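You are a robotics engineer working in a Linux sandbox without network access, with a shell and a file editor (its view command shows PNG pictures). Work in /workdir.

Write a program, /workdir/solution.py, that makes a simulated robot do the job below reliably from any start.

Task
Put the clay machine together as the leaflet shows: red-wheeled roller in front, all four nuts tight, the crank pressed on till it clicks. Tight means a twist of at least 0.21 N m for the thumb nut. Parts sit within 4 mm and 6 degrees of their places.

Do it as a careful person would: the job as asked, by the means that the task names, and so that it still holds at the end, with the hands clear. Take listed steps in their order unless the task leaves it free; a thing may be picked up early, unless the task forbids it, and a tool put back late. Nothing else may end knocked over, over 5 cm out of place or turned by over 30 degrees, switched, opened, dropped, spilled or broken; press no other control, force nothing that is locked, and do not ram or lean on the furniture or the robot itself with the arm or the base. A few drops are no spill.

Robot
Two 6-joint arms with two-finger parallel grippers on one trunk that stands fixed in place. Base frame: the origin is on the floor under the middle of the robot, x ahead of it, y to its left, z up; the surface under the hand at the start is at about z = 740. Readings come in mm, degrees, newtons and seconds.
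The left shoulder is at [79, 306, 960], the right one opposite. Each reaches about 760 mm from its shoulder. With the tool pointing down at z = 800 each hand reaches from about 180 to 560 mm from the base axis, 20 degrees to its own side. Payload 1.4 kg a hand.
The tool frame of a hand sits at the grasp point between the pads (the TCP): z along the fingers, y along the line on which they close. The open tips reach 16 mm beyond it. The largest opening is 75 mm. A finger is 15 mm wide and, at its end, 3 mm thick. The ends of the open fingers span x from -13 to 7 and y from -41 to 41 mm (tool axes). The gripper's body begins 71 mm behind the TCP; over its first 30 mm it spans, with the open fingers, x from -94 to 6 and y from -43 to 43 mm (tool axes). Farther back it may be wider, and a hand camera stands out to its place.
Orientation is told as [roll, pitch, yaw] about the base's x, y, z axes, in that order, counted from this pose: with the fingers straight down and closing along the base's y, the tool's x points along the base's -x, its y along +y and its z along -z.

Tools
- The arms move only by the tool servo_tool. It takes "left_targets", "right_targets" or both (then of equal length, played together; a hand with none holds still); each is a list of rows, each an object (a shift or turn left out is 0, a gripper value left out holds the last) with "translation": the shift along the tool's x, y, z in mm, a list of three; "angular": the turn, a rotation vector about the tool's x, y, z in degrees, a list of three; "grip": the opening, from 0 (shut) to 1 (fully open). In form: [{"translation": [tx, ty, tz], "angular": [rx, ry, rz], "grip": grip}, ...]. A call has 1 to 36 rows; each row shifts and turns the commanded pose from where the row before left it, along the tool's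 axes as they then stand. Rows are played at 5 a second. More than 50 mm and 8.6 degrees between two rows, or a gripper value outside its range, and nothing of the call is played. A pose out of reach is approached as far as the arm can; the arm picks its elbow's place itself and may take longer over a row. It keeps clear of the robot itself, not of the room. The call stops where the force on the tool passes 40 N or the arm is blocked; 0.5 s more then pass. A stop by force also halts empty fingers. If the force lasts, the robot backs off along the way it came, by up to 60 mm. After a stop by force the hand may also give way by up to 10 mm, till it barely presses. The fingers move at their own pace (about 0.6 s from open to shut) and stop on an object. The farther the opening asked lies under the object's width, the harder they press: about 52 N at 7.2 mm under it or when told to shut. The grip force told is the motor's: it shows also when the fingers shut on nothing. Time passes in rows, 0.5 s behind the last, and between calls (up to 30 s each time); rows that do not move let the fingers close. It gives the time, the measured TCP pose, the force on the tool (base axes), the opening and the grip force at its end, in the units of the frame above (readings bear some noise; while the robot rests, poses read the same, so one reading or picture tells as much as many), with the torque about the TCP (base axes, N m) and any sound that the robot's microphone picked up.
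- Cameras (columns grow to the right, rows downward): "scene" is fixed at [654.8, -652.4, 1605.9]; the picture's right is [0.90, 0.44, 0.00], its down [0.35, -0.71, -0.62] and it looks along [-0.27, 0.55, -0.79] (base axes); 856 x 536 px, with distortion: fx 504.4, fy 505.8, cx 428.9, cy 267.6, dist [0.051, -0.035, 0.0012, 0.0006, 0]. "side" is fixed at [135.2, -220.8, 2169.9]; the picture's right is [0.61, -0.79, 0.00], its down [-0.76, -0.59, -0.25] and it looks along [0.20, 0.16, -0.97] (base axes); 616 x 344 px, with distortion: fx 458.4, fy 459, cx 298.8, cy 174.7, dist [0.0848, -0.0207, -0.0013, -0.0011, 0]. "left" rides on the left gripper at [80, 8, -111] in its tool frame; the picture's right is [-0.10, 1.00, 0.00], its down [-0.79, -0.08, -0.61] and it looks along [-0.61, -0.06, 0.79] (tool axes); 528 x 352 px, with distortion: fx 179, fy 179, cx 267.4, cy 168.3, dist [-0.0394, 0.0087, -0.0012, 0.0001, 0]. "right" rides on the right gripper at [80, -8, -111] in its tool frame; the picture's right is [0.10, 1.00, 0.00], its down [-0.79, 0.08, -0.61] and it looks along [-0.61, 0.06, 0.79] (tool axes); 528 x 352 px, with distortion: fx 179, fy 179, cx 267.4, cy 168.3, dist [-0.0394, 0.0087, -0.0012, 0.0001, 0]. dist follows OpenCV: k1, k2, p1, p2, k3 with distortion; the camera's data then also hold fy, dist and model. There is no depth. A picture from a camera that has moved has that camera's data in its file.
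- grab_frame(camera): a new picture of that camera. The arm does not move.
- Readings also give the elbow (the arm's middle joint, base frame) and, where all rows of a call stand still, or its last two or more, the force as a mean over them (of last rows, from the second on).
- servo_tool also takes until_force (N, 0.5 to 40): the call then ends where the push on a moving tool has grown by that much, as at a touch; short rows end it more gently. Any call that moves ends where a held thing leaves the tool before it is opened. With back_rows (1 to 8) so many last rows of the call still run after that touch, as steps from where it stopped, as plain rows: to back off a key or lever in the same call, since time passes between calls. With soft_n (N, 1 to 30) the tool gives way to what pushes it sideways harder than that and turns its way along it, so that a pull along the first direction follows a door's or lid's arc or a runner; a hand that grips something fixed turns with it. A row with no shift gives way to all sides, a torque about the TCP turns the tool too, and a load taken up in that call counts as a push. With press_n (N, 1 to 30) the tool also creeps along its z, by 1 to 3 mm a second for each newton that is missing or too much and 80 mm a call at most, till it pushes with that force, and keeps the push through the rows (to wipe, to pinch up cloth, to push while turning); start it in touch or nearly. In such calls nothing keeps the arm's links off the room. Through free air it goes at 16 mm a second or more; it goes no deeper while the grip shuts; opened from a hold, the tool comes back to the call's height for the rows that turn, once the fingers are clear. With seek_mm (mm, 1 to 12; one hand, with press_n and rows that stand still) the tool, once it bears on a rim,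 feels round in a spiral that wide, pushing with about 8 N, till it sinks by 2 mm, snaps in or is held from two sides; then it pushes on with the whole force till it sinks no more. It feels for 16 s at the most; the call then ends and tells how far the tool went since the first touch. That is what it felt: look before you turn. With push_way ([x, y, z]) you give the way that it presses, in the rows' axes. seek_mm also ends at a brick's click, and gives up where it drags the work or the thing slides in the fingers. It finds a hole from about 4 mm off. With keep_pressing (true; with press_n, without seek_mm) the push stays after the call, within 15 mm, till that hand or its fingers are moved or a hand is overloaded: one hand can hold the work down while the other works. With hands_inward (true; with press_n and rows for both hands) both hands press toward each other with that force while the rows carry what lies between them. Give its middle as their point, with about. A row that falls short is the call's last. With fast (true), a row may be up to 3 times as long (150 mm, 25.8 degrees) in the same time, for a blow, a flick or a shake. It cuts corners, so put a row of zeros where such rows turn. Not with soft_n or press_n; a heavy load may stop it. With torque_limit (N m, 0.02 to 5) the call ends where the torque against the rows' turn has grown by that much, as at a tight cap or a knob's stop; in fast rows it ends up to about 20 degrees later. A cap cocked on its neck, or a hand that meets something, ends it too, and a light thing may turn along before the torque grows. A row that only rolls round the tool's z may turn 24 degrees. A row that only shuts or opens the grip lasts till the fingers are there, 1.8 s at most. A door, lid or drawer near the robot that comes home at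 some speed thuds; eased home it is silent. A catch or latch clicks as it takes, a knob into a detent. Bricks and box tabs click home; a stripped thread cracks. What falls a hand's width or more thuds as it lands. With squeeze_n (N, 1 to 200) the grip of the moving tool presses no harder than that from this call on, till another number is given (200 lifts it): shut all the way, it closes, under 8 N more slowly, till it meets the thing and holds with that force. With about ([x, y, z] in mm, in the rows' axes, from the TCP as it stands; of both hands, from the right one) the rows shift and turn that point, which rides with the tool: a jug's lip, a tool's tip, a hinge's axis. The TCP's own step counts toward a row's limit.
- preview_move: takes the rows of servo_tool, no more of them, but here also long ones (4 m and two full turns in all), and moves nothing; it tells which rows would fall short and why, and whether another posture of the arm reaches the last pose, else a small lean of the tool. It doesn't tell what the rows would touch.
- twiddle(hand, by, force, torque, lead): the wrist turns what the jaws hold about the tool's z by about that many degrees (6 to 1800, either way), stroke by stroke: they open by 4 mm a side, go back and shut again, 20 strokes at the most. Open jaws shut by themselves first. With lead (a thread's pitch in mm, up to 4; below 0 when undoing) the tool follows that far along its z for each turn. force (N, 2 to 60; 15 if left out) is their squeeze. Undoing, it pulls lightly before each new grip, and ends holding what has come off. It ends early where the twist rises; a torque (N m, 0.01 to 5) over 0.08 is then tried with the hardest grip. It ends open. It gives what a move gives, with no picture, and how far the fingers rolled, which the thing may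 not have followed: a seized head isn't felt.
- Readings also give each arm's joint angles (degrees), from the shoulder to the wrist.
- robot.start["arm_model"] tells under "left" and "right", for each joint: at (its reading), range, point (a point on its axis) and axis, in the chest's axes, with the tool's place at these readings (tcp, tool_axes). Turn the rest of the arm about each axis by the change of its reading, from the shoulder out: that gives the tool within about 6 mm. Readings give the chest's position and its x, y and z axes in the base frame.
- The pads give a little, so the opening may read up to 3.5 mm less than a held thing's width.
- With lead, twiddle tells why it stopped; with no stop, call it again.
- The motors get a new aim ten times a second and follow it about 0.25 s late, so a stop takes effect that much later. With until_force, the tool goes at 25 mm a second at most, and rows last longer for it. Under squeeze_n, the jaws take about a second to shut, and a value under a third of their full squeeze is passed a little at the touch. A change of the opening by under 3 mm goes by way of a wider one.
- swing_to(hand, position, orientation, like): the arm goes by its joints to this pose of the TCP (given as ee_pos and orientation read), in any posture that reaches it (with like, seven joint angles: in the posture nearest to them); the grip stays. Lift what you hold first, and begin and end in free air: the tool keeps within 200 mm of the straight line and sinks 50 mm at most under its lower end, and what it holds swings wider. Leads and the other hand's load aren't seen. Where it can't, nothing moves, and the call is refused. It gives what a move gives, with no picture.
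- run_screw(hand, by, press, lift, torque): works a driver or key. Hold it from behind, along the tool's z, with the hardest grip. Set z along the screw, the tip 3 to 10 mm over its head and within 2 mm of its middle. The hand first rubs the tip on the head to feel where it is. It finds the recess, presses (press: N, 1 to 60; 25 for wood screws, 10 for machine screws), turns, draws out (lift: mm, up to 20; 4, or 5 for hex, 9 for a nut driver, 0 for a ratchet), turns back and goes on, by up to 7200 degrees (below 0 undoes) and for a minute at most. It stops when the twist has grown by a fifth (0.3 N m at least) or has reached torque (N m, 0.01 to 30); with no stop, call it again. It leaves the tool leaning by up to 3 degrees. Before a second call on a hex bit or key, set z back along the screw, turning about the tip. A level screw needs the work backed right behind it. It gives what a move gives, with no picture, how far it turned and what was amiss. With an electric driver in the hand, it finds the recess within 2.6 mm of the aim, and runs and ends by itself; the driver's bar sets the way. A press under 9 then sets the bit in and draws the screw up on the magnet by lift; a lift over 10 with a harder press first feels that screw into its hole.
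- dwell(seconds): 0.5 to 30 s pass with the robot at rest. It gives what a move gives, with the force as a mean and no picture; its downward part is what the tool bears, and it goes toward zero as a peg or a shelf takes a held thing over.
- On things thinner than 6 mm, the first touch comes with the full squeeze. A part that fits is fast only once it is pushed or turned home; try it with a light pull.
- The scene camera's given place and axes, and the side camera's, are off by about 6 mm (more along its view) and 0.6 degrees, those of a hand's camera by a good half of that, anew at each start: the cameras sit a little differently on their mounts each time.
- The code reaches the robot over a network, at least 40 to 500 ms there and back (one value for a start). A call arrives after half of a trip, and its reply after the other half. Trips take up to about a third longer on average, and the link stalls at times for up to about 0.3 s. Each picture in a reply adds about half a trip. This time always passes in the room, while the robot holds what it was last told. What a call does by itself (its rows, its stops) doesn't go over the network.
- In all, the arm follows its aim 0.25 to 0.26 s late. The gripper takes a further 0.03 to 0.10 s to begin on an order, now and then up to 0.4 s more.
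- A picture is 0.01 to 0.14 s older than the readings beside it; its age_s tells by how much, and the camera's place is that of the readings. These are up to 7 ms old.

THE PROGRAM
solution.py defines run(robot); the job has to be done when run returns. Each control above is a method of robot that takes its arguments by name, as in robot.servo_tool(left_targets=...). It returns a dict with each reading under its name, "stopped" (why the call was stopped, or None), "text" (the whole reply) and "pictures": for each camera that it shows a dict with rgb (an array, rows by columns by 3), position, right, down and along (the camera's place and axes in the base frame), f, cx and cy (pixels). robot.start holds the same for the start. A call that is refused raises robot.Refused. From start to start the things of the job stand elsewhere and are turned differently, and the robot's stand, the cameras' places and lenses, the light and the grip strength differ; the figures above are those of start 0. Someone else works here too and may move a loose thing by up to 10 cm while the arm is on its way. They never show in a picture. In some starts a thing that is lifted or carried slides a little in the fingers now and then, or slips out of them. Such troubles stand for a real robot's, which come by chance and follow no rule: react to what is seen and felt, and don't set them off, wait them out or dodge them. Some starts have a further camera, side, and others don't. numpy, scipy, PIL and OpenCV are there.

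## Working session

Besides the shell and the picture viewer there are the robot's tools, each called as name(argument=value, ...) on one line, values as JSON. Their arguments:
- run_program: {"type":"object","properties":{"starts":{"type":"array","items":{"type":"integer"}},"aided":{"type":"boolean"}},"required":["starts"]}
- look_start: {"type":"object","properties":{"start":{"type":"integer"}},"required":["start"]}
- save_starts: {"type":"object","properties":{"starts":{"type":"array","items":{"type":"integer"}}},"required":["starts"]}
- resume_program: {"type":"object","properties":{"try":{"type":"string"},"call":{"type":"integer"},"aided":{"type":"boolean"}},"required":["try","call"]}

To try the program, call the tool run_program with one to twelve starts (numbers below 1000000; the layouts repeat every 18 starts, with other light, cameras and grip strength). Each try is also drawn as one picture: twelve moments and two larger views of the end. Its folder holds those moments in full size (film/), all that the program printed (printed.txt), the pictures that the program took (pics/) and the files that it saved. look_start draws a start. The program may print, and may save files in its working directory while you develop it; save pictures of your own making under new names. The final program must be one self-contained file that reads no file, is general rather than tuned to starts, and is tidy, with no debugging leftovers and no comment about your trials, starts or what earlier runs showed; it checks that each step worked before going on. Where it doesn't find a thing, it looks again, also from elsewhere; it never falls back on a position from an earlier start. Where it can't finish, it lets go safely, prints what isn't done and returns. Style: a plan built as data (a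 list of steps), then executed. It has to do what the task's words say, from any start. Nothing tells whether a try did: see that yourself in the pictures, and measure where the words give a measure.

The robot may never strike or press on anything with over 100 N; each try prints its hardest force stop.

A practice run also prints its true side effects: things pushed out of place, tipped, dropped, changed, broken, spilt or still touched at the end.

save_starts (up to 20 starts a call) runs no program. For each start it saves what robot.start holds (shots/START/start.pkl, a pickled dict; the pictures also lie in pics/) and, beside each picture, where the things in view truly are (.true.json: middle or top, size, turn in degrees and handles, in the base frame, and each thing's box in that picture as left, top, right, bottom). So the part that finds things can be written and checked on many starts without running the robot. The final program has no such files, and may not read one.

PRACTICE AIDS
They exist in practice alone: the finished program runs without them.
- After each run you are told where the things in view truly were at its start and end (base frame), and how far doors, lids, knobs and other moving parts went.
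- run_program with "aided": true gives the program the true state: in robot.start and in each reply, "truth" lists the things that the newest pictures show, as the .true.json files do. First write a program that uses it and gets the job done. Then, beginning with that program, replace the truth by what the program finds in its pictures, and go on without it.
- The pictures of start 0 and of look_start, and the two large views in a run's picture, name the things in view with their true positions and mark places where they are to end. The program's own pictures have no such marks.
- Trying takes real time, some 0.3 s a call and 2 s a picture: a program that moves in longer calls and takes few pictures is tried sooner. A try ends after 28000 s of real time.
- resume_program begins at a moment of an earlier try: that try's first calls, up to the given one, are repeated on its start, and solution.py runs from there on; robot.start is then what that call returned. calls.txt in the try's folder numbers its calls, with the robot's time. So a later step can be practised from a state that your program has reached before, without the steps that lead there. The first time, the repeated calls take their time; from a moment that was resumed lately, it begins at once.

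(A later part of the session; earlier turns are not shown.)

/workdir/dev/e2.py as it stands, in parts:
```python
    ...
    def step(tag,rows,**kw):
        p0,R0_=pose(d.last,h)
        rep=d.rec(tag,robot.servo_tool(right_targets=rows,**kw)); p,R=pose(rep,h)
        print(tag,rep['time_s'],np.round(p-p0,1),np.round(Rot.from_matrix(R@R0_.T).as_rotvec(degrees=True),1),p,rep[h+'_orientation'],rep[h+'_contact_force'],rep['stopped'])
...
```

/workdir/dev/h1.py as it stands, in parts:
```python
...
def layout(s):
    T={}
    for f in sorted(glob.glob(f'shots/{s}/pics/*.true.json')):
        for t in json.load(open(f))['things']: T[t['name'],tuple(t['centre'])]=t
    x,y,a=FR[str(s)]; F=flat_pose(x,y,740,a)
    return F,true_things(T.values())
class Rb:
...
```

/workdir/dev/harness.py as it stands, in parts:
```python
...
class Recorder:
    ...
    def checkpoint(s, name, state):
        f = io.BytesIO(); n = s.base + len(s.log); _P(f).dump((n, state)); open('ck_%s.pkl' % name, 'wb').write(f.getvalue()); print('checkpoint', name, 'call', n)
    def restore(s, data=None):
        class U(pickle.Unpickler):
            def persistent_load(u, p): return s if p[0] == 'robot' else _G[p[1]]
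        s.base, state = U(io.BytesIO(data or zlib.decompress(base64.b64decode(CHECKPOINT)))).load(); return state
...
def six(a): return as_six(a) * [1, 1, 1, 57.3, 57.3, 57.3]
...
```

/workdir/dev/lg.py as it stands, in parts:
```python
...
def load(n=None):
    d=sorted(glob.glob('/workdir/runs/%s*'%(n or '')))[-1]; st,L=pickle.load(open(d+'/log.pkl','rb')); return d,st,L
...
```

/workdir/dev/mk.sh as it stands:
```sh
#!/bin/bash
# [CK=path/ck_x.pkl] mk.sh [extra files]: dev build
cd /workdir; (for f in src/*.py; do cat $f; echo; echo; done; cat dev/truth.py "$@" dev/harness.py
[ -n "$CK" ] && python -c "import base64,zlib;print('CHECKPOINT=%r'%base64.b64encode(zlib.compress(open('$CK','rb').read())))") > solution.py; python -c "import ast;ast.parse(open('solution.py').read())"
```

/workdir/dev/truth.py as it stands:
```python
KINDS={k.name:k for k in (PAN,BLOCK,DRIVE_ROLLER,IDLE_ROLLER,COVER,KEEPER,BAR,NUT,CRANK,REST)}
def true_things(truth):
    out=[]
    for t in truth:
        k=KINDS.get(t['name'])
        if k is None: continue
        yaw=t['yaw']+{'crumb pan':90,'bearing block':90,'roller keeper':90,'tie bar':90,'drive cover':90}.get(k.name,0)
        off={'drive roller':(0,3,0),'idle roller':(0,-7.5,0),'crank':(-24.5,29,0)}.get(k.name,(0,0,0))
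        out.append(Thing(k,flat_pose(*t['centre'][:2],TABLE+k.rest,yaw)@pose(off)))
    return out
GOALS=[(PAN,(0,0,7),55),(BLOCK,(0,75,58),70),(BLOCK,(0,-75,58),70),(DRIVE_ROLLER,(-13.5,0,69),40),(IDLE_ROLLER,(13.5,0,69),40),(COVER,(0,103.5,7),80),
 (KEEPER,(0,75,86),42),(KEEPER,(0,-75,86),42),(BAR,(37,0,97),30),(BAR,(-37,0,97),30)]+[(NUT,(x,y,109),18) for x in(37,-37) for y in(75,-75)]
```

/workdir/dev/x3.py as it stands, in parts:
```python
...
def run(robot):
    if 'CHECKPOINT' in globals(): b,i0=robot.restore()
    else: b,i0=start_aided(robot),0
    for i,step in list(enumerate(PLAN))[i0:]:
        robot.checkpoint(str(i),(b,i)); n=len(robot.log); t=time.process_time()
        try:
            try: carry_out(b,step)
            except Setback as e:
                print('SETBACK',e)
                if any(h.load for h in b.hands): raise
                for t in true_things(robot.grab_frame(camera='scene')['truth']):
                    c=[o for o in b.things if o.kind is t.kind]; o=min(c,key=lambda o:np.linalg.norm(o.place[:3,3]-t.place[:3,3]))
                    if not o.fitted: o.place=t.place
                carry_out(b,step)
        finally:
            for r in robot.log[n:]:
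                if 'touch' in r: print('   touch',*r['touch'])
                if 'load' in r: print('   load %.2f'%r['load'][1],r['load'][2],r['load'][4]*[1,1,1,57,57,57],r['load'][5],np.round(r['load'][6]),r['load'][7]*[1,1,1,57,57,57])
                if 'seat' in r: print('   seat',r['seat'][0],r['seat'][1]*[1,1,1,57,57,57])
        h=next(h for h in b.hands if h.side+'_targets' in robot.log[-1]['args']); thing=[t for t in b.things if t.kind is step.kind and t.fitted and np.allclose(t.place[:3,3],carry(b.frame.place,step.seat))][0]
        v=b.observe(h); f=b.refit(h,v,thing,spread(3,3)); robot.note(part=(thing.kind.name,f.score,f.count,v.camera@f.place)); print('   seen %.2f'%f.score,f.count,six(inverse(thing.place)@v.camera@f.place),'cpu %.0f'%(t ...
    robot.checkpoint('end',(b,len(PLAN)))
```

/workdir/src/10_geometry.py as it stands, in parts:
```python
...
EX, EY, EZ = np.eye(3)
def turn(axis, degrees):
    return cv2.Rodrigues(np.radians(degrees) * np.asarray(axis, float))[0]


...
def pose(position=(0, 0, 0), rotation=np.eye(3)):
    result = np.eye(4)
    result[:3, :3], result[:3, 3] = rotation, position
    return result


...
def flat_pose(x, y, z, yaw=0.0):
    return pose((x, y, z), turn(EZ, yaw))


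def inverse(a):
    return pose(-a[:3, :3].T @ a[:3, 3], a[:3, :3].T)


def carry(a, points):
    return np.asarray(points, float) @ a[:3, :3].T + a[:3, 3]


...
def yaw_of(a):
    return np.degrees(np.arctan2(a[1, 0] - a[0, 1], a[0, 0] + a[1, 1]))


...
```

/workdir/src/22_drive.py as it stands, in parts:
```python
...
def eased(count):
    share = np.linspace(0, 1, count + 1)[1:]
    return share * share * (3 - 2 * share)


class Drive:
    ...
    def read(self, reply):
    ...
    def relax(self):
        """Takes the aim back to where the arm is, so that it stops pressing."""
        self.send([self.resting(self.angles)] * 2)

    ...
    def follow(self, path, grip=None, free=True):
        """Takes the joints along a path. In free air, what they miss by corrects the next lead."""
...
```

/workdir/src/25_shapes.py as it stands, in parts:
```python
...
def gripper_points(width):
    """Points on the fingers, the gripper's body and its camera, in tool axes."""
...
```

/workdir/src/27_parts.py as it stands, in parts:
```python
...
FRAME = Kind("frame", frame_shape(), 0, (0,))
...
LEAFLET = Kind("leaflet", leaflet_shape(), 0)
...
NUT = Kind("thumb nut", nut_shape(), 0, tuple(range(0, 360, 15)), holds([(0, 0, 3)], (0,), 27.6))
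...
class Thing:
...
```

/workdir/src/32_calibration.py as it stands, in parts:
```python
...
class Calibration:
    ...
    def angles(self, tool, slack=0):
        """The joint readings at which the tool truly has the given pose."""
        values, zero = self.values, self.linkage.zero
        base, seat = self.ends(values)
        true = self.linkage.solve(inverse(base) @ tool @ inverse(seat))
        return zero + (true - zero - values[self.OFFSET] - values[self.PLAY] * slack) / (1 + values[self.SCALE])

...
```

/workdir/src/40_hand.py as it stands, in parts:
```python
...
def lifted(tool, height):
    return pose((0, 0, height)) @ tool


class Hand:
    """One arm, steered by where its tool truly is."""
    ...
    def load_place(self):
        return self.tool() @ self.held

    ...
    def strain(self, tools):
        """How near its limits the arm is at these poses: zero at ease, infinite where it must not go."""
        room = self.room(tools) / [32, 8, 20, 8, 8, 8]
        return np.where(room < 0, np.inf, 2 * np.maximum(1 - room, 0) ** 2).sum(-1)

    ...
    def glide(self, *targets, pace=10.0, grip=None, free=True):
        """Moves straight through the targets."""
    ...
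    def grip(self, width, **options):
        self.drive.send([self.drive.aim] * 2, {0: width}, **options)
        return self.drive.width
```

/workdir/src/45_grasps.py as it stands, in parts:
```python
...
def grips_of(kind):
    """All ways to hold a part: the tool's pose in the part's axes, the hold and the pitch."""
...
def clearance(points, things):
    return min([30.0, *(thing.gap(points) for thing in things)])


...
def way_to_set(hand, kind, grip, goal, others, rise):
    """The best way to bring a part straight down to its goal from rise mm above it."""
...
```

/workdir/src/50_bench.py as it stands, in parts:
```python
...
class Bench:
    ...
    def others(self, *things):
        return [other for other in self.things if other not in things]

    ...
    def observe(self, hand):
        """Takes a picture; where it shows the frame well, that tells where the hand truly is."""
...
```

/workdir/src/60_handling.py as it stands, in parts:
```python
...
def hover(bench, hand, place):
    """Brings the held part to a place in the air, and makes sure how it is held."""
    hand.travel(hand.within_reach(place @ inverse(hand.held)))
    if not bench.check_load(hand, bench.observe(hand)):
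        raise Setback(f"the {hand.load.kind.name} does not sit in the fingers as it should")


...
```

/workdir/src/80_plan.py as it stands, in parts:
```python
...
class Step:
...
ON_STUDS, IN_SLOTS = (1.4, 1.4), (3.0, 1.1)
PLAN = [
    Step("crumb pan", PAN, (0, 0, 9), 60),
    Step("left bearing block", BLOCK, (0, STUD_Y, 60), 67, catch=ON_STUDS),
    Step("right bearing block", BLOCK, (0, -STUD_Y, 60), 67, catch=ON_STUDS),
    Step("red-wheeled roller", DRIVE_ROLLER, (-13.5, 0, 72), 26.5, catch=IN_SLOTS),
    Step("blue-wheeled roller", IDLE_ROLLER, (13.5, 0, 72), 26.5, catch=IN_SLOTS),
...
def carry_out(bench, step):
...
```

View /workdir/v/leaf.png

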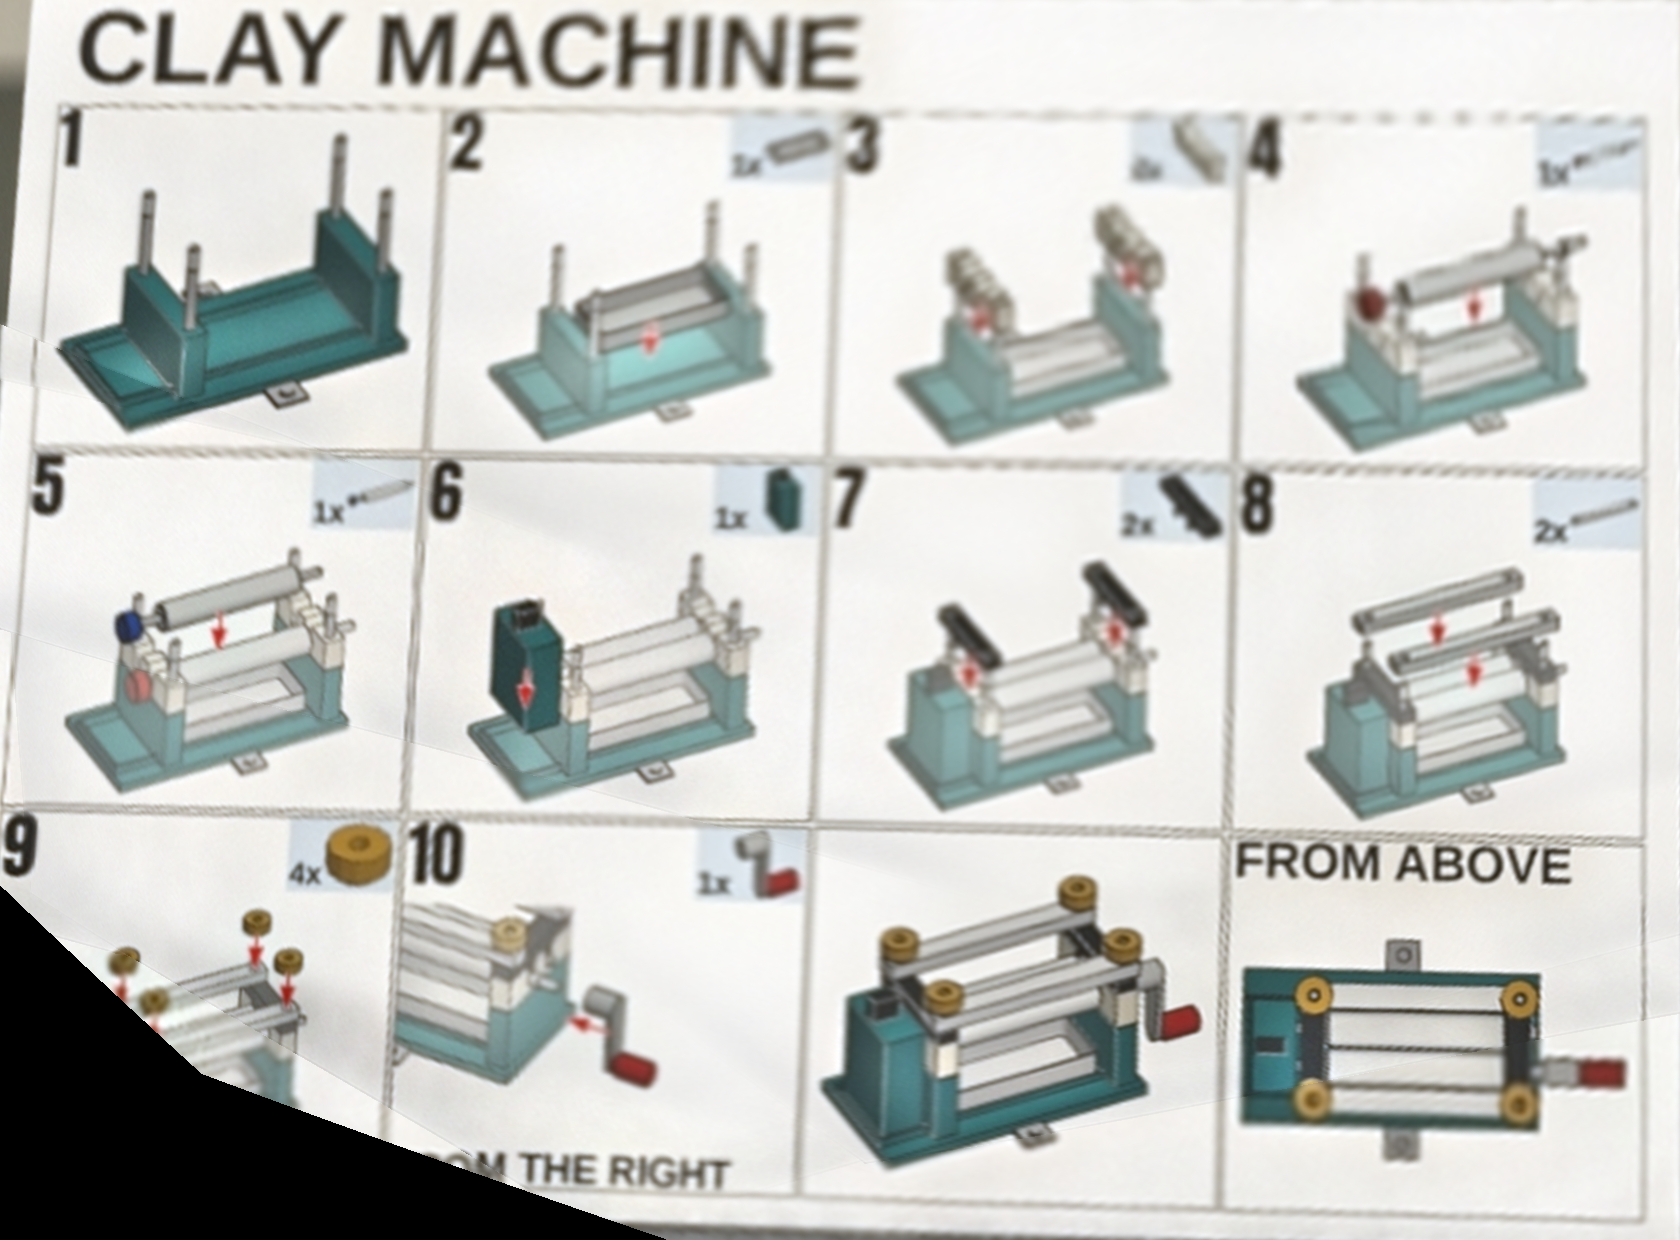

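View /workdir/start0/pics/000_scene.png

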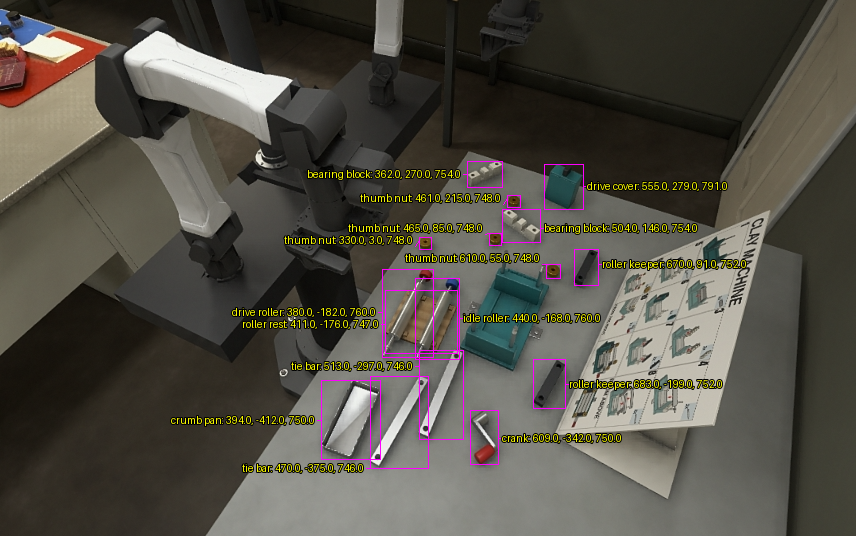

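```bash
cd /workdir && cat shots/16/pics/000_scene.true.json | head -c 6000; cat runs/020_start16/printed.txt; ls runs/020_start16
```

```text
{"time_s": 0.0, "things": [{"name": "crumb pan", "centre": [295.0, -232.0, 750.0], "size": [125.0, 55.0, 20.0], "yaw": -85.0, "tilt": 0, "foot_top_z": [740.0, 760.0], "box": [322, 365, 364, 439]}, {"name": "bearing block", "centre": [508.0, 368.0, 754.0], "size": [18.0, 94.0, 28.0], "yaw": 144.0, "tilt": 0, "foot_top_z": [740.0, 768.0], "box": [456, 188, 484, 215]}, {"name": "roller keeper", "centre": [622.0, 191.0, 752.0], "size": [18.0, 94.0, 23.0], "yaw": -20.0, "tilt": 0, "foot_top_z": [740.0, 763.0], "box": [514, 229, 534, 259]}, {"name": "tie bar", "centre": [412.0, -242.0, 746.0], "size": [172.0, 18.0, 12.0], "yaw": 106.0, "tilt": 0, "foot_top_z": [740.0, 752.0], "box": [400, 365, 437, 462]}, {"name": "bearing block", "centre": [421.0, 257.0, 754.0], "size": [18.0, 94.0, 28.0], "yaw": -111.0, "tilt": 0, "foot_top_z": [740.0, 768.0], "box": [413, 214, 454, 237]}, {"name": "roller keeper", "centre": [688.0, 333.0, 752.0], "size": [18.0, 94.0, 23.0], "yaw": -1.0, "tilt": 0, "foot_top_z": [740.0, 763.0], "box": [539, 197, 552, 222]}, {"name": "tie bar", "centre": [500.0, -272.0, 746.0], "size": [172.0, 18.0, 12.0], "yaw": 81.0, "tilt": 0, "foot_top_z": [740.0, 752.0], "box": [460, 380, 487, 484]}, {"name": "drive roller", "centre": [296.0, -41.0, 760.0], "size": [26.0, 26.0, 212.0], "yaw": -13.0, "tilt": 90, "foot_top_z": [746.0, 774.0], "box": [337, 272, 386, 354]}, {"name": "idle roller", "centre": [357.0, -44.0, 760.0], "size": [26.0, 26.0, 191.0], "yaw": -13.0, "tilt": 90, "foot_top_z": [746.0, 774.0], "box": [374, 277, 415, 353]}, {"name": "drive cover", "centre": [393.0, 382.0, 791.0], "size": [33.0, 66.0, 103.0], "yaw":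 53.0, "tilt": 0, "foot_top_z": [740.0, 843.0], "box": [409, 163, 438, 209]}, {"name": "crank", "centre": [578.0, -194.0, 750.0], "size": [70.0, 21.0, 58.0], "yaw": -8.0, "tilt": 90, "foot_top_z": [739.0, 761.0], "box": [500, 366, 544, 407]}, {"name": "thumb nut", "centre": [387.0, 187.0, 748.0], "size": [28.0, 28.0, 16.0], "yaw": -62.0, "tilt": 0, "foot_top_z": [740.0, 756.0], "box": [411, 239, 423, 251]}, {"name": "thumb nut", "centre": [357.0, 115.0, 748.0], "size": [28.0, 28.0, 16.0], "yaw": 4.0, "tilt": 0, "foot_top_z": [740.0, 756.0], "box": [394, 259, 408, 271]}, {"name": "thumb nut", "centre": [504.0, 228.0, 748.0], "size": [28.0, 28.0, 16.0], "yaw": 23.0, "tilt": 0, "foot_top_z": [740.0, 756.0], "box": [463, 229, 476, 241]}, {"name": "thumb nut", "centre": [559.0, 152.0, 748.0], "size": [28.0, 28.0, 16.0], "yaw": -59.0, "tilt": 0, "foot_top_z": [740.0, 756.0], "box": [489, 250, 503, 261]}, {"name": "roller rest", "centre": [327.0, -44.0, 747.0], "size": [110.0, 110.0, 14.0], "yaw": -103.0, "tilt": 0, "foot_top_z": [740.0, 754.0], "box": [340, 295, 415, 348]}]}checkpoint 0 call 22
crumb pan right cost 1.4 az -90 pitch 22.5 [0. 0. 5.] None
   load 0.38 299 [ 0.1  -0.12  0.05 -0.06 -0.35 -0.09] False [54. 64.] [-0.74  4.37  1.5   0.96  1.35 -1.89]
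   seat 9.677907041332219 [-1.48  0.3   5.76 -0.1   0.03 -0.19]
   seat 9.677907041332219 [-1.58 -0.11  1.35 -0.3   0.4  -0.07]
   seen 0.66 271 [-2.63  1.47  3.61 -0.78  3.97 -3.49] cpu 6
checkpoint 1 call 39
left bearing block left cost 0.2 az 0 pitch 22.5 [0. 0. 4.] None
   load 0.69 119 [ 0.18  0.28 -0.14  0.16 -0.34  0.31] False [58. 59.] [ 0.55  0.34 -0.3   0.2  -0.54  0.44]
   touch [0. 0.] [ 1.29 -1.93  1.36] -0.619790491919531
   touch [0. 0.] [  0.08   1.4  -10.13] 0.49985389353327037
   seat 60.0 [ 1.67 -0.97 49.75 -0.29 -0.68 -0.22]
   seat 60.0 [ 1.47 -0.94 48.68 -0.33 -0.72 -0.26]
   seat 60.0 [ 1.31 -1.18 33.97 -0.22 -0.23  0.27]
   seat 60.0 [ 1.17 -0.51 18.68  0.04 -0.24 -0.27]
   seat 60.0 [ 0.31 -0.39  1.85  0.04 -0.01 -0.  ]
   seat 60.0 [ 1.38 -1.22  0.2  -0.13 -0.32  0.03]
   seen 0.70 155 [ 0.55 -0.35  0.29 -0.95 -0.18 -0.85] cpu 6
checkpoint 2 call 61
right bearing block left cost 1.9 az 180 pitch 45.0 [0. 0. 4.] None
   load 0.62 79 [ 0.01 -0.12  0.28 -0.22 -0.09  0.15] False [33. 36.] [ 0.13 -0.04 -1.4  -0.21 -0.64  0.06]
   touch [0. 0.] [ 1.21 -0.19 -4.98] 0.29788786466929196
   seat 60.0 [-0.95 -0.04 48.38  0.04  0.21 -0.31]
   seat 60.0 [-0.78 -0.31 34.15  0.13  0.18  0.  ]
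   seat 60.0 [-1.16  0.04 21.08  0.25  0.38  0.07]
   seat 60.0 [-0.39 -0.35  6.3   0.05  0.06 -0.01]
   seat 60.0 [-1.11 -0.07  0.3   0.24  0.27  0.06]
   seen 0.58 141 [-0.65 -0.04 -0.17 -0.69 -0.    0.06] cpu 4
checkpoint 3 call 81
red-wheeled roller right cost 1.3 az 90 pitch 22.5 [ 0.  0. -8.] None
   load 0.65 155 [-0.22 -0.3  -0.22  0.37  0.12 -0.12] False [69. 71.] [-0.27 -0.17 -0.4   0.54  0.23 -0.12]
   touch [0. 0.] [ 1.23 -1.09 -2.9 ] -0.08103579233170422
   touch [0.  0.4] [ 0.85  0.63 -4.46] -0.36592938049309964
   touch [-0.8  0. ] [-0.35  0.09 -6.24] 0.19054312800105322
   seat 72.0 [ 1.19  0.14 13.65  0.35 -0.47 -0.08]
   seat 72.0 [ 1.32  0.77 11.71  0.44 -0.57 -0.15]
   seat 72.0 [ 1.72  2.87  7.86  0.98 -0.49  0.25]
   seat 72.0 [ 1.41  2.49  6.59  0.94 -0.5  -0.05]
   seen 0.73 136 [ 0.61  0.85 -3.15  0.78  0.03 -0.22] cpu 5
checkpoint 4 call 103
blue-wheeled roller right cost 1.2 az 90 pitch 30.0 [ 0.  0. -7.] None
   load 0.60 153 [-0.26  0.14 -0.04  0.26  0.11 -0.21] False [61. 62.] [-0.3   0.4  -0.15  0.36  0.28 -0.21]
   touch [0. 0.] [ 1.4   1.65 -6.26] 0.062740513263293
   seat 86.31636707403095 [-0.27  0.13 -1.8   0.19 -0.07  0.04]
   seen 0.67 139 [ 0.25 -1.14  4.16 -2.47 -0.06  0.24] cpu 5
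checkpoint 5 call 118
drive cover left cost 1.2 az -90 pitch 37.5 [ 0.  2. 88.] None
   load 0.78 176 [ 0.97  0.23  0.27 -0.09 -0.48 -0.02] False [101. 102.] [ 0.98  0.25  0.39 -0.25 -0.49 -0.08]
   seat 9.0 [ 1.62  0.31  6.91  0.16 -0.3   0.05]
   seat 9.0 [ 1.59  0.2  -2.01  0.06 -0.3   0.04]
   seen 0.71 172 [ 0.71  1.13 -1.67  0.92 -0.49  0.06] cpu 5
checkpoint 6 call 136
left roller keeper left cost 3.5 az 0 pitch 22.5 [ 0.  0. -1.] None
SETBACK the roller keeper is not where it was
left roller keeper left cost 0.4 az 0 pitch 22.5 [ 0.  0. -1.] None
   load 0.72 92 [ 0.62  0.23  0.43  0.04  0.05 -0.04] False [48. 50.] [ 1.39  0.22 -0.05 -0.02 -0.21  0.09]
   touch [0. 0.] [ 0.1  -0.32 -8.35] -0.017711201754821104
   seat 96.0 [ 0.86  0.21  6.53  0.16 -0.01  0.05]
   seat 96.0 [ 0.93  0.42 -2.75  0.08 -0.22  0.01]
Traceback (most recent call last):
  File "solution.py", line 1463, in run
    try: _run(rec)
         ~~~~^^^^^
  File "solution.py", line 1427, in run
    v=b.observe(h); f=b.refit(h,v,thing,spread(3,3)); robot.note(part=(thing.kind.name,f.score,f.count,v.camera@f.place)); print('   seen %.2f'%f.score,f.count,six(inverse(thing.place)@v.camera@f.place),'cpu %.0f'%(time.process_time()-t))
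                                                                                                                                                                                                                       ~~~~~~~~~~~~~~~~~~~^~
TypeError: unsupported operand type(s) for -: 'float' and 'Thing'
calls.txt
ck_0.pkl
ck_1.pkl
ck_2.pkl
ck_3.pkl
ck_4.pkl
ck_5.pkl
ck_6.pkl
film
film.png
log.pkl
pics
printed.txt
solution.py
```

```bash
cd /workdir && sed -i "s/for t in true_things(robot.grab_frame(camera='scene')\['truth'\]):/for q in true_things(robot.grab_frame(camera='scene')['truth']):/; s/if o.kind is t.kind\]; o=min(c,key=lambda o:np.linalg.norm(o.place\[:3,3\]-t.place\[:3,3\]))/if o.kind is q.kind]; o=min(c,key=lambda o:np.linalg.norm(o.place[:3,3]-q.place[:3,3]))/; s/if not o.fitted: o.place=t.place/if not o.fitted: o.place=q.place/" dev/x3.py && sed -n 14,18p dev/x3.py && CK=runs/020_start16/ck_6.pkl dev/mk.sh dev/x3.py
```

```text
                print('SETBACK',e)
                if any(h.load for h in b.hands): raise
                for q in true_things(robot.grab_frame(camera='scene')['truth']):
                    c=[o for o in b.things if o.kind is q.kind]; o=min(c,key=lambda o:np.linalg.norm(o.place[:3,3]-q.place[:3,3]))
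                    if not o.fitted: o.place=q.place
```

resume_program(try="runs/020_start16", call=136, aided=true)

```text
start 16: the program ran to its end; ended at 577 s after 79 calls; force stops 0; side effects: none; picture: runs/021_start16/film.png
truly, at the start (base frame, mm): crumb pan middle [295.0, -232.0, 750.0], turned -85.0 degrees; bearing block middle [508.0, 368.0, 754.0], turned 144.0 degrees; roller keeper middle [622.0, 191.0, 752.0], turned -20.0 degrees; tie bar middle [412.0, -242.0, 746.0], turned 106.0 degrees; bearing block middle [421.0, 257.0, 754.0], turned -111.0 degrees; roller keeper middle [688.0, 333.0, 752.0], turned -1.0 degrees; tie bar middle [500.0, -272.0, 746.0], turned 81.0 degrees; drive roller middle [296.0, -41.0, 760.0], turned -13.0 degrees; idle roller middle [357.0, -44.0, 760.0], turned -13.0 degrees; drive cover middle [393.0, 382.0, 791.0], turned 53.0 degrees; crank middle [578.0, -194.0, 750.0], turned -8.0 degrees; thumb nut middle [387.0, 187.0, 748.0], turned -62.0 degrees; thumb nut middle [357.0, 115.0, 748.0], turned 4.0 degrees; thumb nut middle [504.0, 228.0, 748.0], turned 23.0 degrees; thumb nut middle [559.0, 152.0, 748.0], turned -59.0 degrees; roller rest middle [327.0, -44.0, 747.0], turned -103.0 degrees
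truly, at the end (base frame, mm): crumb pan middle [512.0, -11.0, 761.0], turned -93.0 degrees; bearing block middle [509.0, -85.0, 814.0], turned 90.0 degrees; roller keeper middle [510.0, 65.0, 828.0], turned -90.0 degrees; tie bar middle [473.0, -11.0, 846.0], turned 90.0 degrees; bearing block middle [510.0, 65.0, 814.0], turned -90.0 degrees; roller keeper middle [510.0, -85.0, 828.0], turned -90.0 degrees; tie bar middle [547.0, -10.0, 846.0], turned 90.0 degrees; drive roller middle [496.0, -13.0, 812.0], turned -1.0 degrees; idle roller middle [523.0, -3.0, 812.0], turned 180.0 degrees; drive cover middle [510.0, 94.0, 799.0], turned -90.0 degrees; crank middle [578.0, -194.0, 750.0], turned -8.0 degrees; thumb nut middle [387.0, 187.0, 748.0], turned -62.0 degrees; thumb nut middle [357.0, 115.0, 748.0], turned 4.0 degrees; thumb nut middle [504.0, 228.0, 748.0], turned 23.0 degrees; thumb nut middle [559.0, 152.0, 748.0], turned -59.0 degrees; roller rest middle [327.0, -44.0, 747.0], turned -103.0 degrees
checkpoint 6 call 136
left roller keeper left cost 3.5 az 0 pitch 22.5 [ 0.  0. -1.] None
SETBACK the roller keeper is not where it was
left roller keeper left cost 0.4 az 0 pitch 22.5 [ 0.  0. -1.] None
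   load 0.73 93 [ 0.14  0.24 -0.03 -0.03 -0.11  0.07] False [50. 51.] [ 0.58  0.24 -0.28 -0.11 -0.35  0.15]
   touch [0. 0.] [ 0.81  0.99 -8.52] 0.13717522533968918
   seat 96.0 [-0.03 -0.11  6.18 -0.08 -0.23 -0.03]
   seat 96.0 [-0.59 -0.14 -0.48  0.   -0.12  0.01]
   seen 0.75 123 [ 1.    1.18  0.8  -0.4  -0.09 -0.16] cpu 10
checkpoint 7 call 158
right roller keeper left cost 5.7 az 180 pitch 45.0 [ 0.  0. -1.] None
   load 0.63 60 [-5.76 -0.49  0.8  -0.69  0.24 -1.22] True [ 4. 26.] [-5.76 -0.49  0.8  -0.69  0.24 -1.22]
   touch [0. 0.] [-0.38  1.04 -9.76] 0.1333419604694086
   seat 88.0 [-0.67  0.11 19.31  0.03  0.55  0.19]
   seat 88.0 [ 0.12 -0.38  2.83  0.11  0.27  0.11]
   seat 88.0 [-0.11 -0.02  1.41  0.11  0.27  0.12]
   seen 0.80 92 [-1.61  0.12 -0.68  0.28  0.36  0.27] cpu 4
checkpoint 8 call 178
rear tie bar right cost 1.6 az -90 pitch 37.5 [0.  0.  1.5] None
   load 0.57 130 [ 0.34  1.05 -0.07 -0.34 -0.28 -0.08] False [48. 63.] [ 0.42  2.52 -0.11  0.11 -0.68  0.01]
   touch [0. 0.] [ 1.68 -0.07  0.26] -0.12842429466198269
   touch [-0.4  0. ] [1.42 0.74 0.53] -0.07217475741813928
   touch [-0.4  0. ] [-1.11 -0.03 -0.79] 0.06485770619343612
   touch [ 0.  -0.4] [ 0.02  0.51 -5.65] 0.03764425643237246
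   seat 99.45529945789917 [-0.86 -0.42 10.38 -0.53  0.44  0.02]
   seat 99.45529945789917 [-1.35 -2.25  9.25 -1.08  0.41  0.23]
   seat 99.45529945789917 [-0.38 -3.53  7.89 -1.81 -0.12  0.27]
   seat 99.45529945789917 [-1.27 -0.91  9.59 -0.52  0.28  0.04]
   seen 0.66 112 [-0.34  0.58  1.26 -0.53 -0.38 -0.47] cpu 9
checkpoint 9 call 200
front tie bar right cost 0.3 az -90 pitch 22.5 [0.  0.  1.5] None
   load 0.61 143 [ 0.34  0.61  0.03 -0.28 -0.37  0.03] False [59. 60.] [ 0.29  1.22  0.79  0.08 -0.35 -0.05]
   touch [0. 0.] [ 0.24 -0.11 -8.31] -0.0034173014446992056
   seat 99.0 [ 0.99 -0.28  1.1   0.04 -0.17  0.02]
   seen 0.74 149 [-0.01  0.13 -1.3  -1.94 -0.08 -0.18] cpu 5
checkpoint end call 215
```

```bash
cd /workdir
cat > dev/h2.py <<'E'
exec(open('/workdir/dev/h1.py').read().split("if __name__")[0])
for s in range(18):
    st=pickle.load(open(f'shots/{s}/start.pkl','rb')); H=[Hand(Rb(st),h) for h in('left','right')]; F,things=layout(s)
    env=[Thing(FRAME,F),Thing(LEAFLET,F)]+[Thing(p.kind,F@pose(p.seat)) for p in PLAN]
    line=[]
    for x,y in product((37,-37),(75,-75)):
        seat=F@pose((x,y,111)); az=np.arange(-180,180,5); res={}
        for h in H:
            for g in grips_of(NUT):
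                tools=np.array([seat@flat_pose(0,0,0,a)@g.tool for a in az])
                ok=(h.strain(tools)<1.5)&(h.strain(lifted(tools,16))<1.5)
                for i in np.flatnonzero(ok):
                    P=carry(tools[i],gripper_points(36)); P=P[np.linalg.norm(P-tools[i,:3,3],axis=1)>30]
                    ok[i]=clearance(P,env)>4
                run=best=0
                for o in ok: run=run+1 if o else 0; best=max(best,run)
                res[h.side[0],g.pitch]=max(0,best-1)*5
        k=max((k for k in res if k[1]<=37.5),key=res.get); line.append('%s %s'%(k[0],[res[k[0],p] for p in (0,15,22.5,30,37.5,45)]))
    print(s,*line,sep=' | ')
E
python dev/h2.py; python - <<'E'
exec(open('/workdir/dev/lg.py').read())
d,st,L=load('021')
for r in L[-8:]: print(r['n'],r['call'],[ (t['name'],t['centre']) for t in r.get('truth',[]) if t['name']=='tie bar'])
print(L[-2]['text'][:1500])
E
```

```text
0 | r [0, 0, 0, 10, 80, 100] | r [0, 0, 75, 115, 130, 135] | r [0, 0, 120, 140, 145, 150] | r [55, 210, 195, 185, 175, 170]
1 | r [0, 0, 0, 0, 60, 90] | r [0, 0, 0, 90, 115, 130] | r [0, 0, 85, 125, 135, 140] | r [35, 185, 175, 175, 165, 165]
2 | l [0, 0, 80, 120, 130, 140] | r [0, 0, 105, 130, 140, 145] | l [45, 200, 190, 180, 170, 170] | r [65, 215, 195, 185, 175, 175]
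3 | l [235, 215, 210, 205, 195, 185] | l [235, 215, 205, 195, 185, 175] | l [240, 220, 210, 200, 190, 65] | l [235, 215, 210, 200, 190, 180]
4 | l [0, 65, 130, 145, 150, 150] | r [0, 0, 0, 85, 110, 120] | l [235, 215, 205, 195, 185, 175] | r [15, 150, 160, 160, 160, 160]
5 | l [0, 0, 0, 0, 65, 95] | r [0, 0, 0, 0, 75, 95] | l [0, 0, 100, 130, 140, 140] | r [0, 0, 105, 130, 140, 145]
6 | r [0, 0, 60, 110, 125, 135] | r [25, 165, 165, 165, 165, 165] | r [35, 185, 175, 175, 165, 165] | r [230, 220, 210, 200, 190, 180]
7 | l [0, 0, 100, 130, 140, 140] | r [0, 0, 100, 130, 140, 140] | l [60, 210, 195, 180, 175, 170] | r [60, 210, 195, 185, 175, 170]
8 | r [0, 0, 0, 0, 60, 90] | r [0, 0, 15, 95, 115, 125] | r [0, 0, 85, 120, 130, 140] | r [35, 190, 180, 175, 170, 165]
9 | r [0, 0, 0, 0, 80, 105] | r [0, 0, 50, 105, 125, 130] | r [0, 0, 120, 135, 145, 145] | r [45, 200, 185, 180, 170, 170]
10 | l [0, 0, 120, 140, 145, 150] | r [0, 0, 20, 95, 120, 130] | l [80, 220, 200, 190, 180, 175] | r [25, 175, 170, 165, 165, 165]
11 | l [15, 155, 160, 160, 160, 160] | l [0, 0, 65, 110, 125, 135] | l [235, 215, 215, 195, 185, 175] | l [35, 190, 180, 175, 170, 170]
12 | l [0, 0, 0, 65, 105, 115] | r [0, 0, 0, 60, 95, 115] | l [5, 130, 150, 160, 160, 160] | r [0, 115, 145, 155, 155, 155]
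13 | l [0, 0, 0, 95, 115, 125] | r [5, 130, 150, 155, 155, 155] | l [20, 160, 165, 160, 160, 160] | r [235, 215, 205, 195, 185, 175]
14 | l [0, 0, 0, 90, 115, 125] | r [25, 165, 165, 165, 165, 165] | l [15, 155, 160, 165, 160, 160] | r [230, 220, 210, 200, 190, 180]
15 | l [0, 105, 145, 150, 155, 155] | r [0, 0, 85, 120, 130, 140] | l [230, 220, 210, 195, 185, 180] | r [45, 205, 185, 175, 175, 165]
16 | l [0, 0, 55, 105, 125, 135] | r [0, 0, 85, 125, 135, 140] | l [35, 190, 180, 170, 170, 165] | r [55, 210, 190, 180, 175, 170]
17 | l [0, 0, 0, 0, 65, 95] | r [0, 0, 0, 85, 105, 125] | l [0, 0, 80, 120, 130, 140] | r [20, 160, 165, 165, 160, 160]
208 servo_tool [('tie bar', [473.0, -14.0, 893.0]), ('tie bar', [547.0, -10.0, 846.0])]
209 grab_frame [('tie bar', [473.0, -14.0, 893.0]), ('tie bar', [547.0, -10.0, 846.0])]
210 servo_tool [('tie bar', [474.0, -11.0, 865.0]), ('tie bar', [547.0, -10.0, 846.0])]
211 servo_tool [('tie bar', [473.0, -11.0, 846.0]), ('tie bar', [547.0, -10.0, 846.0])]
212 servo_tool [('tie bar', [473.0, -11.0, 846.0]), ('tie bar', [547.0, -10.0, 846.0])]
213 servo_tool [('tie bar', [473.0, -11.0, 846.0]), ('tie bar', [547.0, -10.0, 846.0])]
214 servo_tool [('tie bar', [473.0, -11.0, 846.0]), ('tie bar', [547.0, -10.0, 846.0])]
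215 grab_frame [('tie bar', [473.0, -11.0, 846.0]), ('tie bar', [547.0, -10.0, 846.0])]
time_s: 577.2
left_ee_pos: [226.8, 468.2, 1011.8]
left_orientation: [-0.2, -16.2, 45.2]
left_contact_force: [1.9, -0.1, 0.1]
left_ft_torque: [0.02, 0.05, 0.0]
left_width: 24.2
left_grip_force: 0.1
left_joint angles: [-45.4, -12.6, 0.0, 107.9, 68.4, 89.8, -0.1]
left_elbow: [34.4, 274.0, 1217.0]
right_ee_pos: [468.9, 0.5, 938.8]
right_orientation: [-3.0, -26.4, 84.6]
right_contact_force: [3.2, 2.4, 1.2]
right_ft_torque: [-0.02, 0.05, 0.0]
right_width: 24.2
right_grip_force: 0.0
right_joint angles: [33.9, 43.7, 0.0, 54.1, 62.4, 71.9, -46.8]
right_elbow: [227.4, -186.8, 1152.7]
right joints allow a turn about the tool's z of: [170.0, -70.0]
chest position: [-0.1, 0.1, 960.0]
chest axes: [[1.0, 0.0, 0.0], [0.0, 1.0, 0.0], [0.0, 0.0, 1.0]]
```

```bash
cd /workdir && cat > dev/x5.py <<'E'
def nut_truth(rep,p):
    t=min((t for t in rep['truth'] if t['name']=='thumb nut'),key=lambda t:np.linalg.norm(np.array(t['centre'])-p)); return t['centre'],t['yaw'],t['tilt']
def fit_nut(bench,trip,step):
    hand,kind,seat=trip.hand,step.kind,bench.frame.place@pose(step.seat); robot=bench.robot
    way=way_to_set(hand,kind,trip.grip,seat,bench.others(trip.thing),step.entry+12)
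    goal=way.place
    hover(bench,hand,lifted(goal,step.entry+20))
    mouth=lifted(goal,step.entry)
    for k in range(3):
        aim=mouth@inverse(hand.held)
        hand.glide(lifted(aim,9),lifted(aim,-10),pace=4,free=False)
        print('touch',six(inverse(seat)@hand.load_place()),nut_truth(hand.drive.reply,seat[:3,3]),hand.drive.force)
        if (inverse(seat)@hand.load_place())[2,3]<13.5: break
    robot.checkpoint('nut',(bench,trip,seat))
    bench.observe(hand)
    P=hand.load_place(); az0=yaw_of(inverse(seat)@P); print('az',az0)
    def arc(a,b,z):
        n=int(abs(a-b)/6)+3; A=a+(b-a)*eased(n)
        tools=np.array([pose(np.r_[P[:2,3],z],turn(EZ,x)@seat[:3,:3])@inverse(hand.held) for x in A])
        q=hand.calibration.angles(tools); sl=np.clip(np.gradient(q,axis=0)/0.1,-1,1)
        return hand.calibration.angles(tools,sl)
    def rep(s): print(s,six(inverse(seat)@hand.load_place()),nut_truth(hand.drive.reply,seat[:3,3]),hand.drive.force,hand.drive.torque,hand.drive.width,hand.drive.reply['stopped'])
    z=P[2,3]
    hand.drive.follow(arc(az0,az0+50,z-3),free=False); rep('ccw')
    hand.drive.follow(arc(az0+50,az0-50,z-3),free=False); rep('cw')
    for i in range(8):
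        hand.drive.relax(); z=hand.load_place()[2,3]
        hand.grip(36); rep('open')
        hand.drive.follow(arc(az0-50,az0+50,z),free=False); rep('back')
        hand.grip(25); rep('shut')
        hand.drive.follow(arc(az0+50,az0-50,z-1),free=False); rep('cw')
    robot.checkpoint('nut2',(bench,trip,seat))
def run(robot):
    b,i0=robot.restore()
    carry_out(b,Step('nut',NUT,(-37,75,111),16,fit_nut,ON_STUDS))
E
CK=runs/021_start16/ck_end.pkl dev/mk.sh dev/x5.py
```

```text
(no output)
```

resume_program(try="runs/021_start16", call=215, aided=true)

```text
start 16: the program ran to its end; ended at 730 s after 56 calls; force stops 0; side effects: none; picture: runs/022_start16/film.png
truly, at the start (base frame, mm): crumb pan middle [295.0, -232.0, 750.0], turned -85.0 degrees; bearing block middle [508.0, 368.0, 754.0], turned 144.0 degrees; roller keeper middle [622.0, 191.0, 752.0], turned -20.0 degrees; tie bar middle [412.0, -242.0, 746.0], turned 106.0 degrees; bearing block middle [421.0, 257.0, 754.0], turned -111.0 degrees; roller keeper middle [688.0, 333.0, 752.0], turned -1.0 degrees; tie bar middle [500.0, -272.0, 746.0], turned 81.0 degrees; drive roller middle [296.0, -41.0, 760.0], turned -13.0 degrees; idle roller middle [357.0, -44.0, 760.0], turned -13.0 degrees; drive cover middle [393.0, 382.0, 791.0], turned 53.0 degrees; crank middle [578.0, -194.0, 750.0], turned -8.0 degrees; thumb nut middle [387.0, 187.0, 748.0], turned -62.0 degrees; thumb nut middle [357.0, 115.0, 748.0], turned 4.0 degrees; thumb nut middle [504.0, 228.0, 748.0], turned 23.0 degrees; thumb nut middle [559.0, 152.0, 748.0], turned -59.0 degrees; roller rest middle [327.0, -44.0, 747.0], turned -103.0 degrees
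truly, at the end (base frame, mm): crumb pan middle [512.0, -11.0, 761.0], turned -93.0 degrees; bearing block middle [509.0, -85.0, 814.0], turned 89.0 degrees; roller keeper middle [510.0, 65.0, 828.0], turned -90.0 degrees; tie bar middle [468.0, -9.0, 870.0], turned 87.0 degrees; bearing block middle [510.0, 65.0, 814.0], turned -90.0 degrees; roller keeper middle [525.0, -83.0, 865.0], turned -93.0 degrees; tie bar middle [545.0, -7.0, 880.0], turned 89.0 degrees; drive roller middle [496.0, -13.0, 812.0], turned -1.0 degrees; idle roller middle [523.0, -3.0, 812.0], turned 180.0 degrees; drive cover middle [510.0, 94.0, 799.0], turned -90.0 degrees; crank middle [578.0, -194.0, 750.0], turned -8.0 degrees; thumb nut middle [387.0, 187.0, 748.0], turned -62.0 degrees; thumb nut middle [309.0, 96.0, 748.0], turned 1.0 degrees; thumb nut middle [504.0, 228.0, 748.0], turned 23.0 degrees; thumb nut middle [559.0, 152.0, 748.0], turned -59.0 degrees; roller rest middle [327.0, -44.0, 747.0], turned -103.0 degrees
 -49.76] ([559.0, 152.0, 748.0], -59.0, 0) [ 2.2 -1.1 -0.7] [ 0.    0.02 -0.01] 35.6 None
back [ 0.88 -0.76 45.96 -0.3  -0.49 49.81] ([559.0, 152.0, 748.0], -59.0, 0) [ 3.6 -2.1  1.3] [0.01 0.06 0.  ] 35.6 None
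shut [ 0.84 -0.57 45.9  -0.29 -0.48 49.81] ([559.0, 152.0, 748.0], -59.0, 0) [ 4.6 -3.6  2.1] [0.03 0.05 0.01] 24.7 None
cw [  2.87  -3.21  45.45  -0.03  -0.83 -49.7 ] ([559.0, 152.0, 748.0], -59.0, 0) [-3.8  1.7 -1.4] [-0.04 -0.07  0.03] 24.7 None
open [  2.7   -3.76  45.88   0.02  -0.96 -49.65] ([559.0, 152.0, 748.0], -59.0, 0) [ 2.3 -1.8  0.4] [0.01 0.02 0.03] 35.7 None
back [ 0.33 -1.54 51.62 -0.7  -0.36 49.67] ([559.0, 152.0, 748.0], -59.0, 0) [-3.2  2.2 -1.7] [-0.06  0.07 -0.11] 35.7 None
shut [ 0.31 -1.44 51.59 -0.69 -0.36 49.67] ([559.0, 152.0, 748.0], -59.0, 0) [ 0.1  0.4 -0.7] [ 0.01  0.08 -0.06] 24.6 None
cw [  1.54  -2.83  48.34   0.01  -0.74 -49.8 ] ([559.0, 152.0, 748.0], -59.0, 0) [-5.3  2.9 -1.9] [-0.04 -0.08  0.03] 24.6 None
open [  1.19  -2.9   48.68   0.01  -0.74 -49.79] ([559.0, 152.0, 748.0], -59.0, 0) [ 2.  -1.6 -0.6] [0.03 0.05 0.02] 35.7 None
back [ 0.42 -0.81 53.89 -0.57 -0.4  49.71] ([559.0, 152.0, 748.0], -59.0, 0) [-2.3  1.9 -1.3] [-0.05 -0.03 -0.06] 35.7 None
shut [ 0.42 -1.01 53.99 -0.57 -0.4  49.71] ([559.0, 152.0, 748.0], -59.0, 0) [-5.3  3.3 -3. ] [-0.03  0.02 -0.06] 24.9 None
cw [  1.23  -1.73  52.12   0.04  -0.64 -49.69] ([559.0, 152.0, 748.0], -59.0, 0) [-4.   0.4 -2.2] [-0.02 -0.04  0.05] 24.9 None
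open [  1.25  -1.65  52.46   0.01  -0.74 -49.7 ] ([559.0, 152.0, 748.0], -59.0, 0) [ 2.6 -1.8  0.6] [-0.01  0.02  0.01] 35.9 None
back [ 0.05 -0.81 58.92 -0.78 -0.4  49.83] ([559.0, 152.0, 748.0], -59.0, 0) [-0.9  1.2 -0.9] [-0.02  0.07 -0.04] 35.9 None
shut [-0.02 -0.6  58.8  -0.76 -0.39 49.74] ([559.0, 152.0, 748.0], -59.0, 0) [ 2.7 -2.1  1.7] [-0.03  0.08 -0.02] 24.7 None
cw [  0.28  -1.7   55.23  -0.13  -0.58 -49.77] ([559.0, 152.0, 748.0], -59.0, 0) [-1.8  0.7 -2.4] [0.   0.   0.05] 24.7 None
open [  0.31  -1.5   55.54  -0.13  -0.58 -49.68] ([559.0, 152.0, 748.0], -59.0, 0) [ 5.5 -2.6  0.4] [-0.01  0.06  0.01] 35.6 None
back [-0.26 -0.69 61.68 -0.65 -0.44 49.77] ([559.0, 152.0, 748.0], -59.0, 0) [-2.2  1.5 -1.5] [-0.01  0.04 -0.04] 35.6 None
shut [-0.27 -0.61 61.76 -0.65 -0.44 49.77] ([559.0, 152.0, 748.0], -59.0, 0) [-0.3 -0.1  0.7] [ 0.    0.02 -0.06] 24.6 None
cw [  1.04  -2.3   58.74   0.    -0.74 -49.7 ] ([559.0, 152.0, 748.0], -59.0, 0) [-0.2  0.7 -1.1] [-0.03  0.01  0.01] 24.6 None
checkpoint nut2 call 271
```

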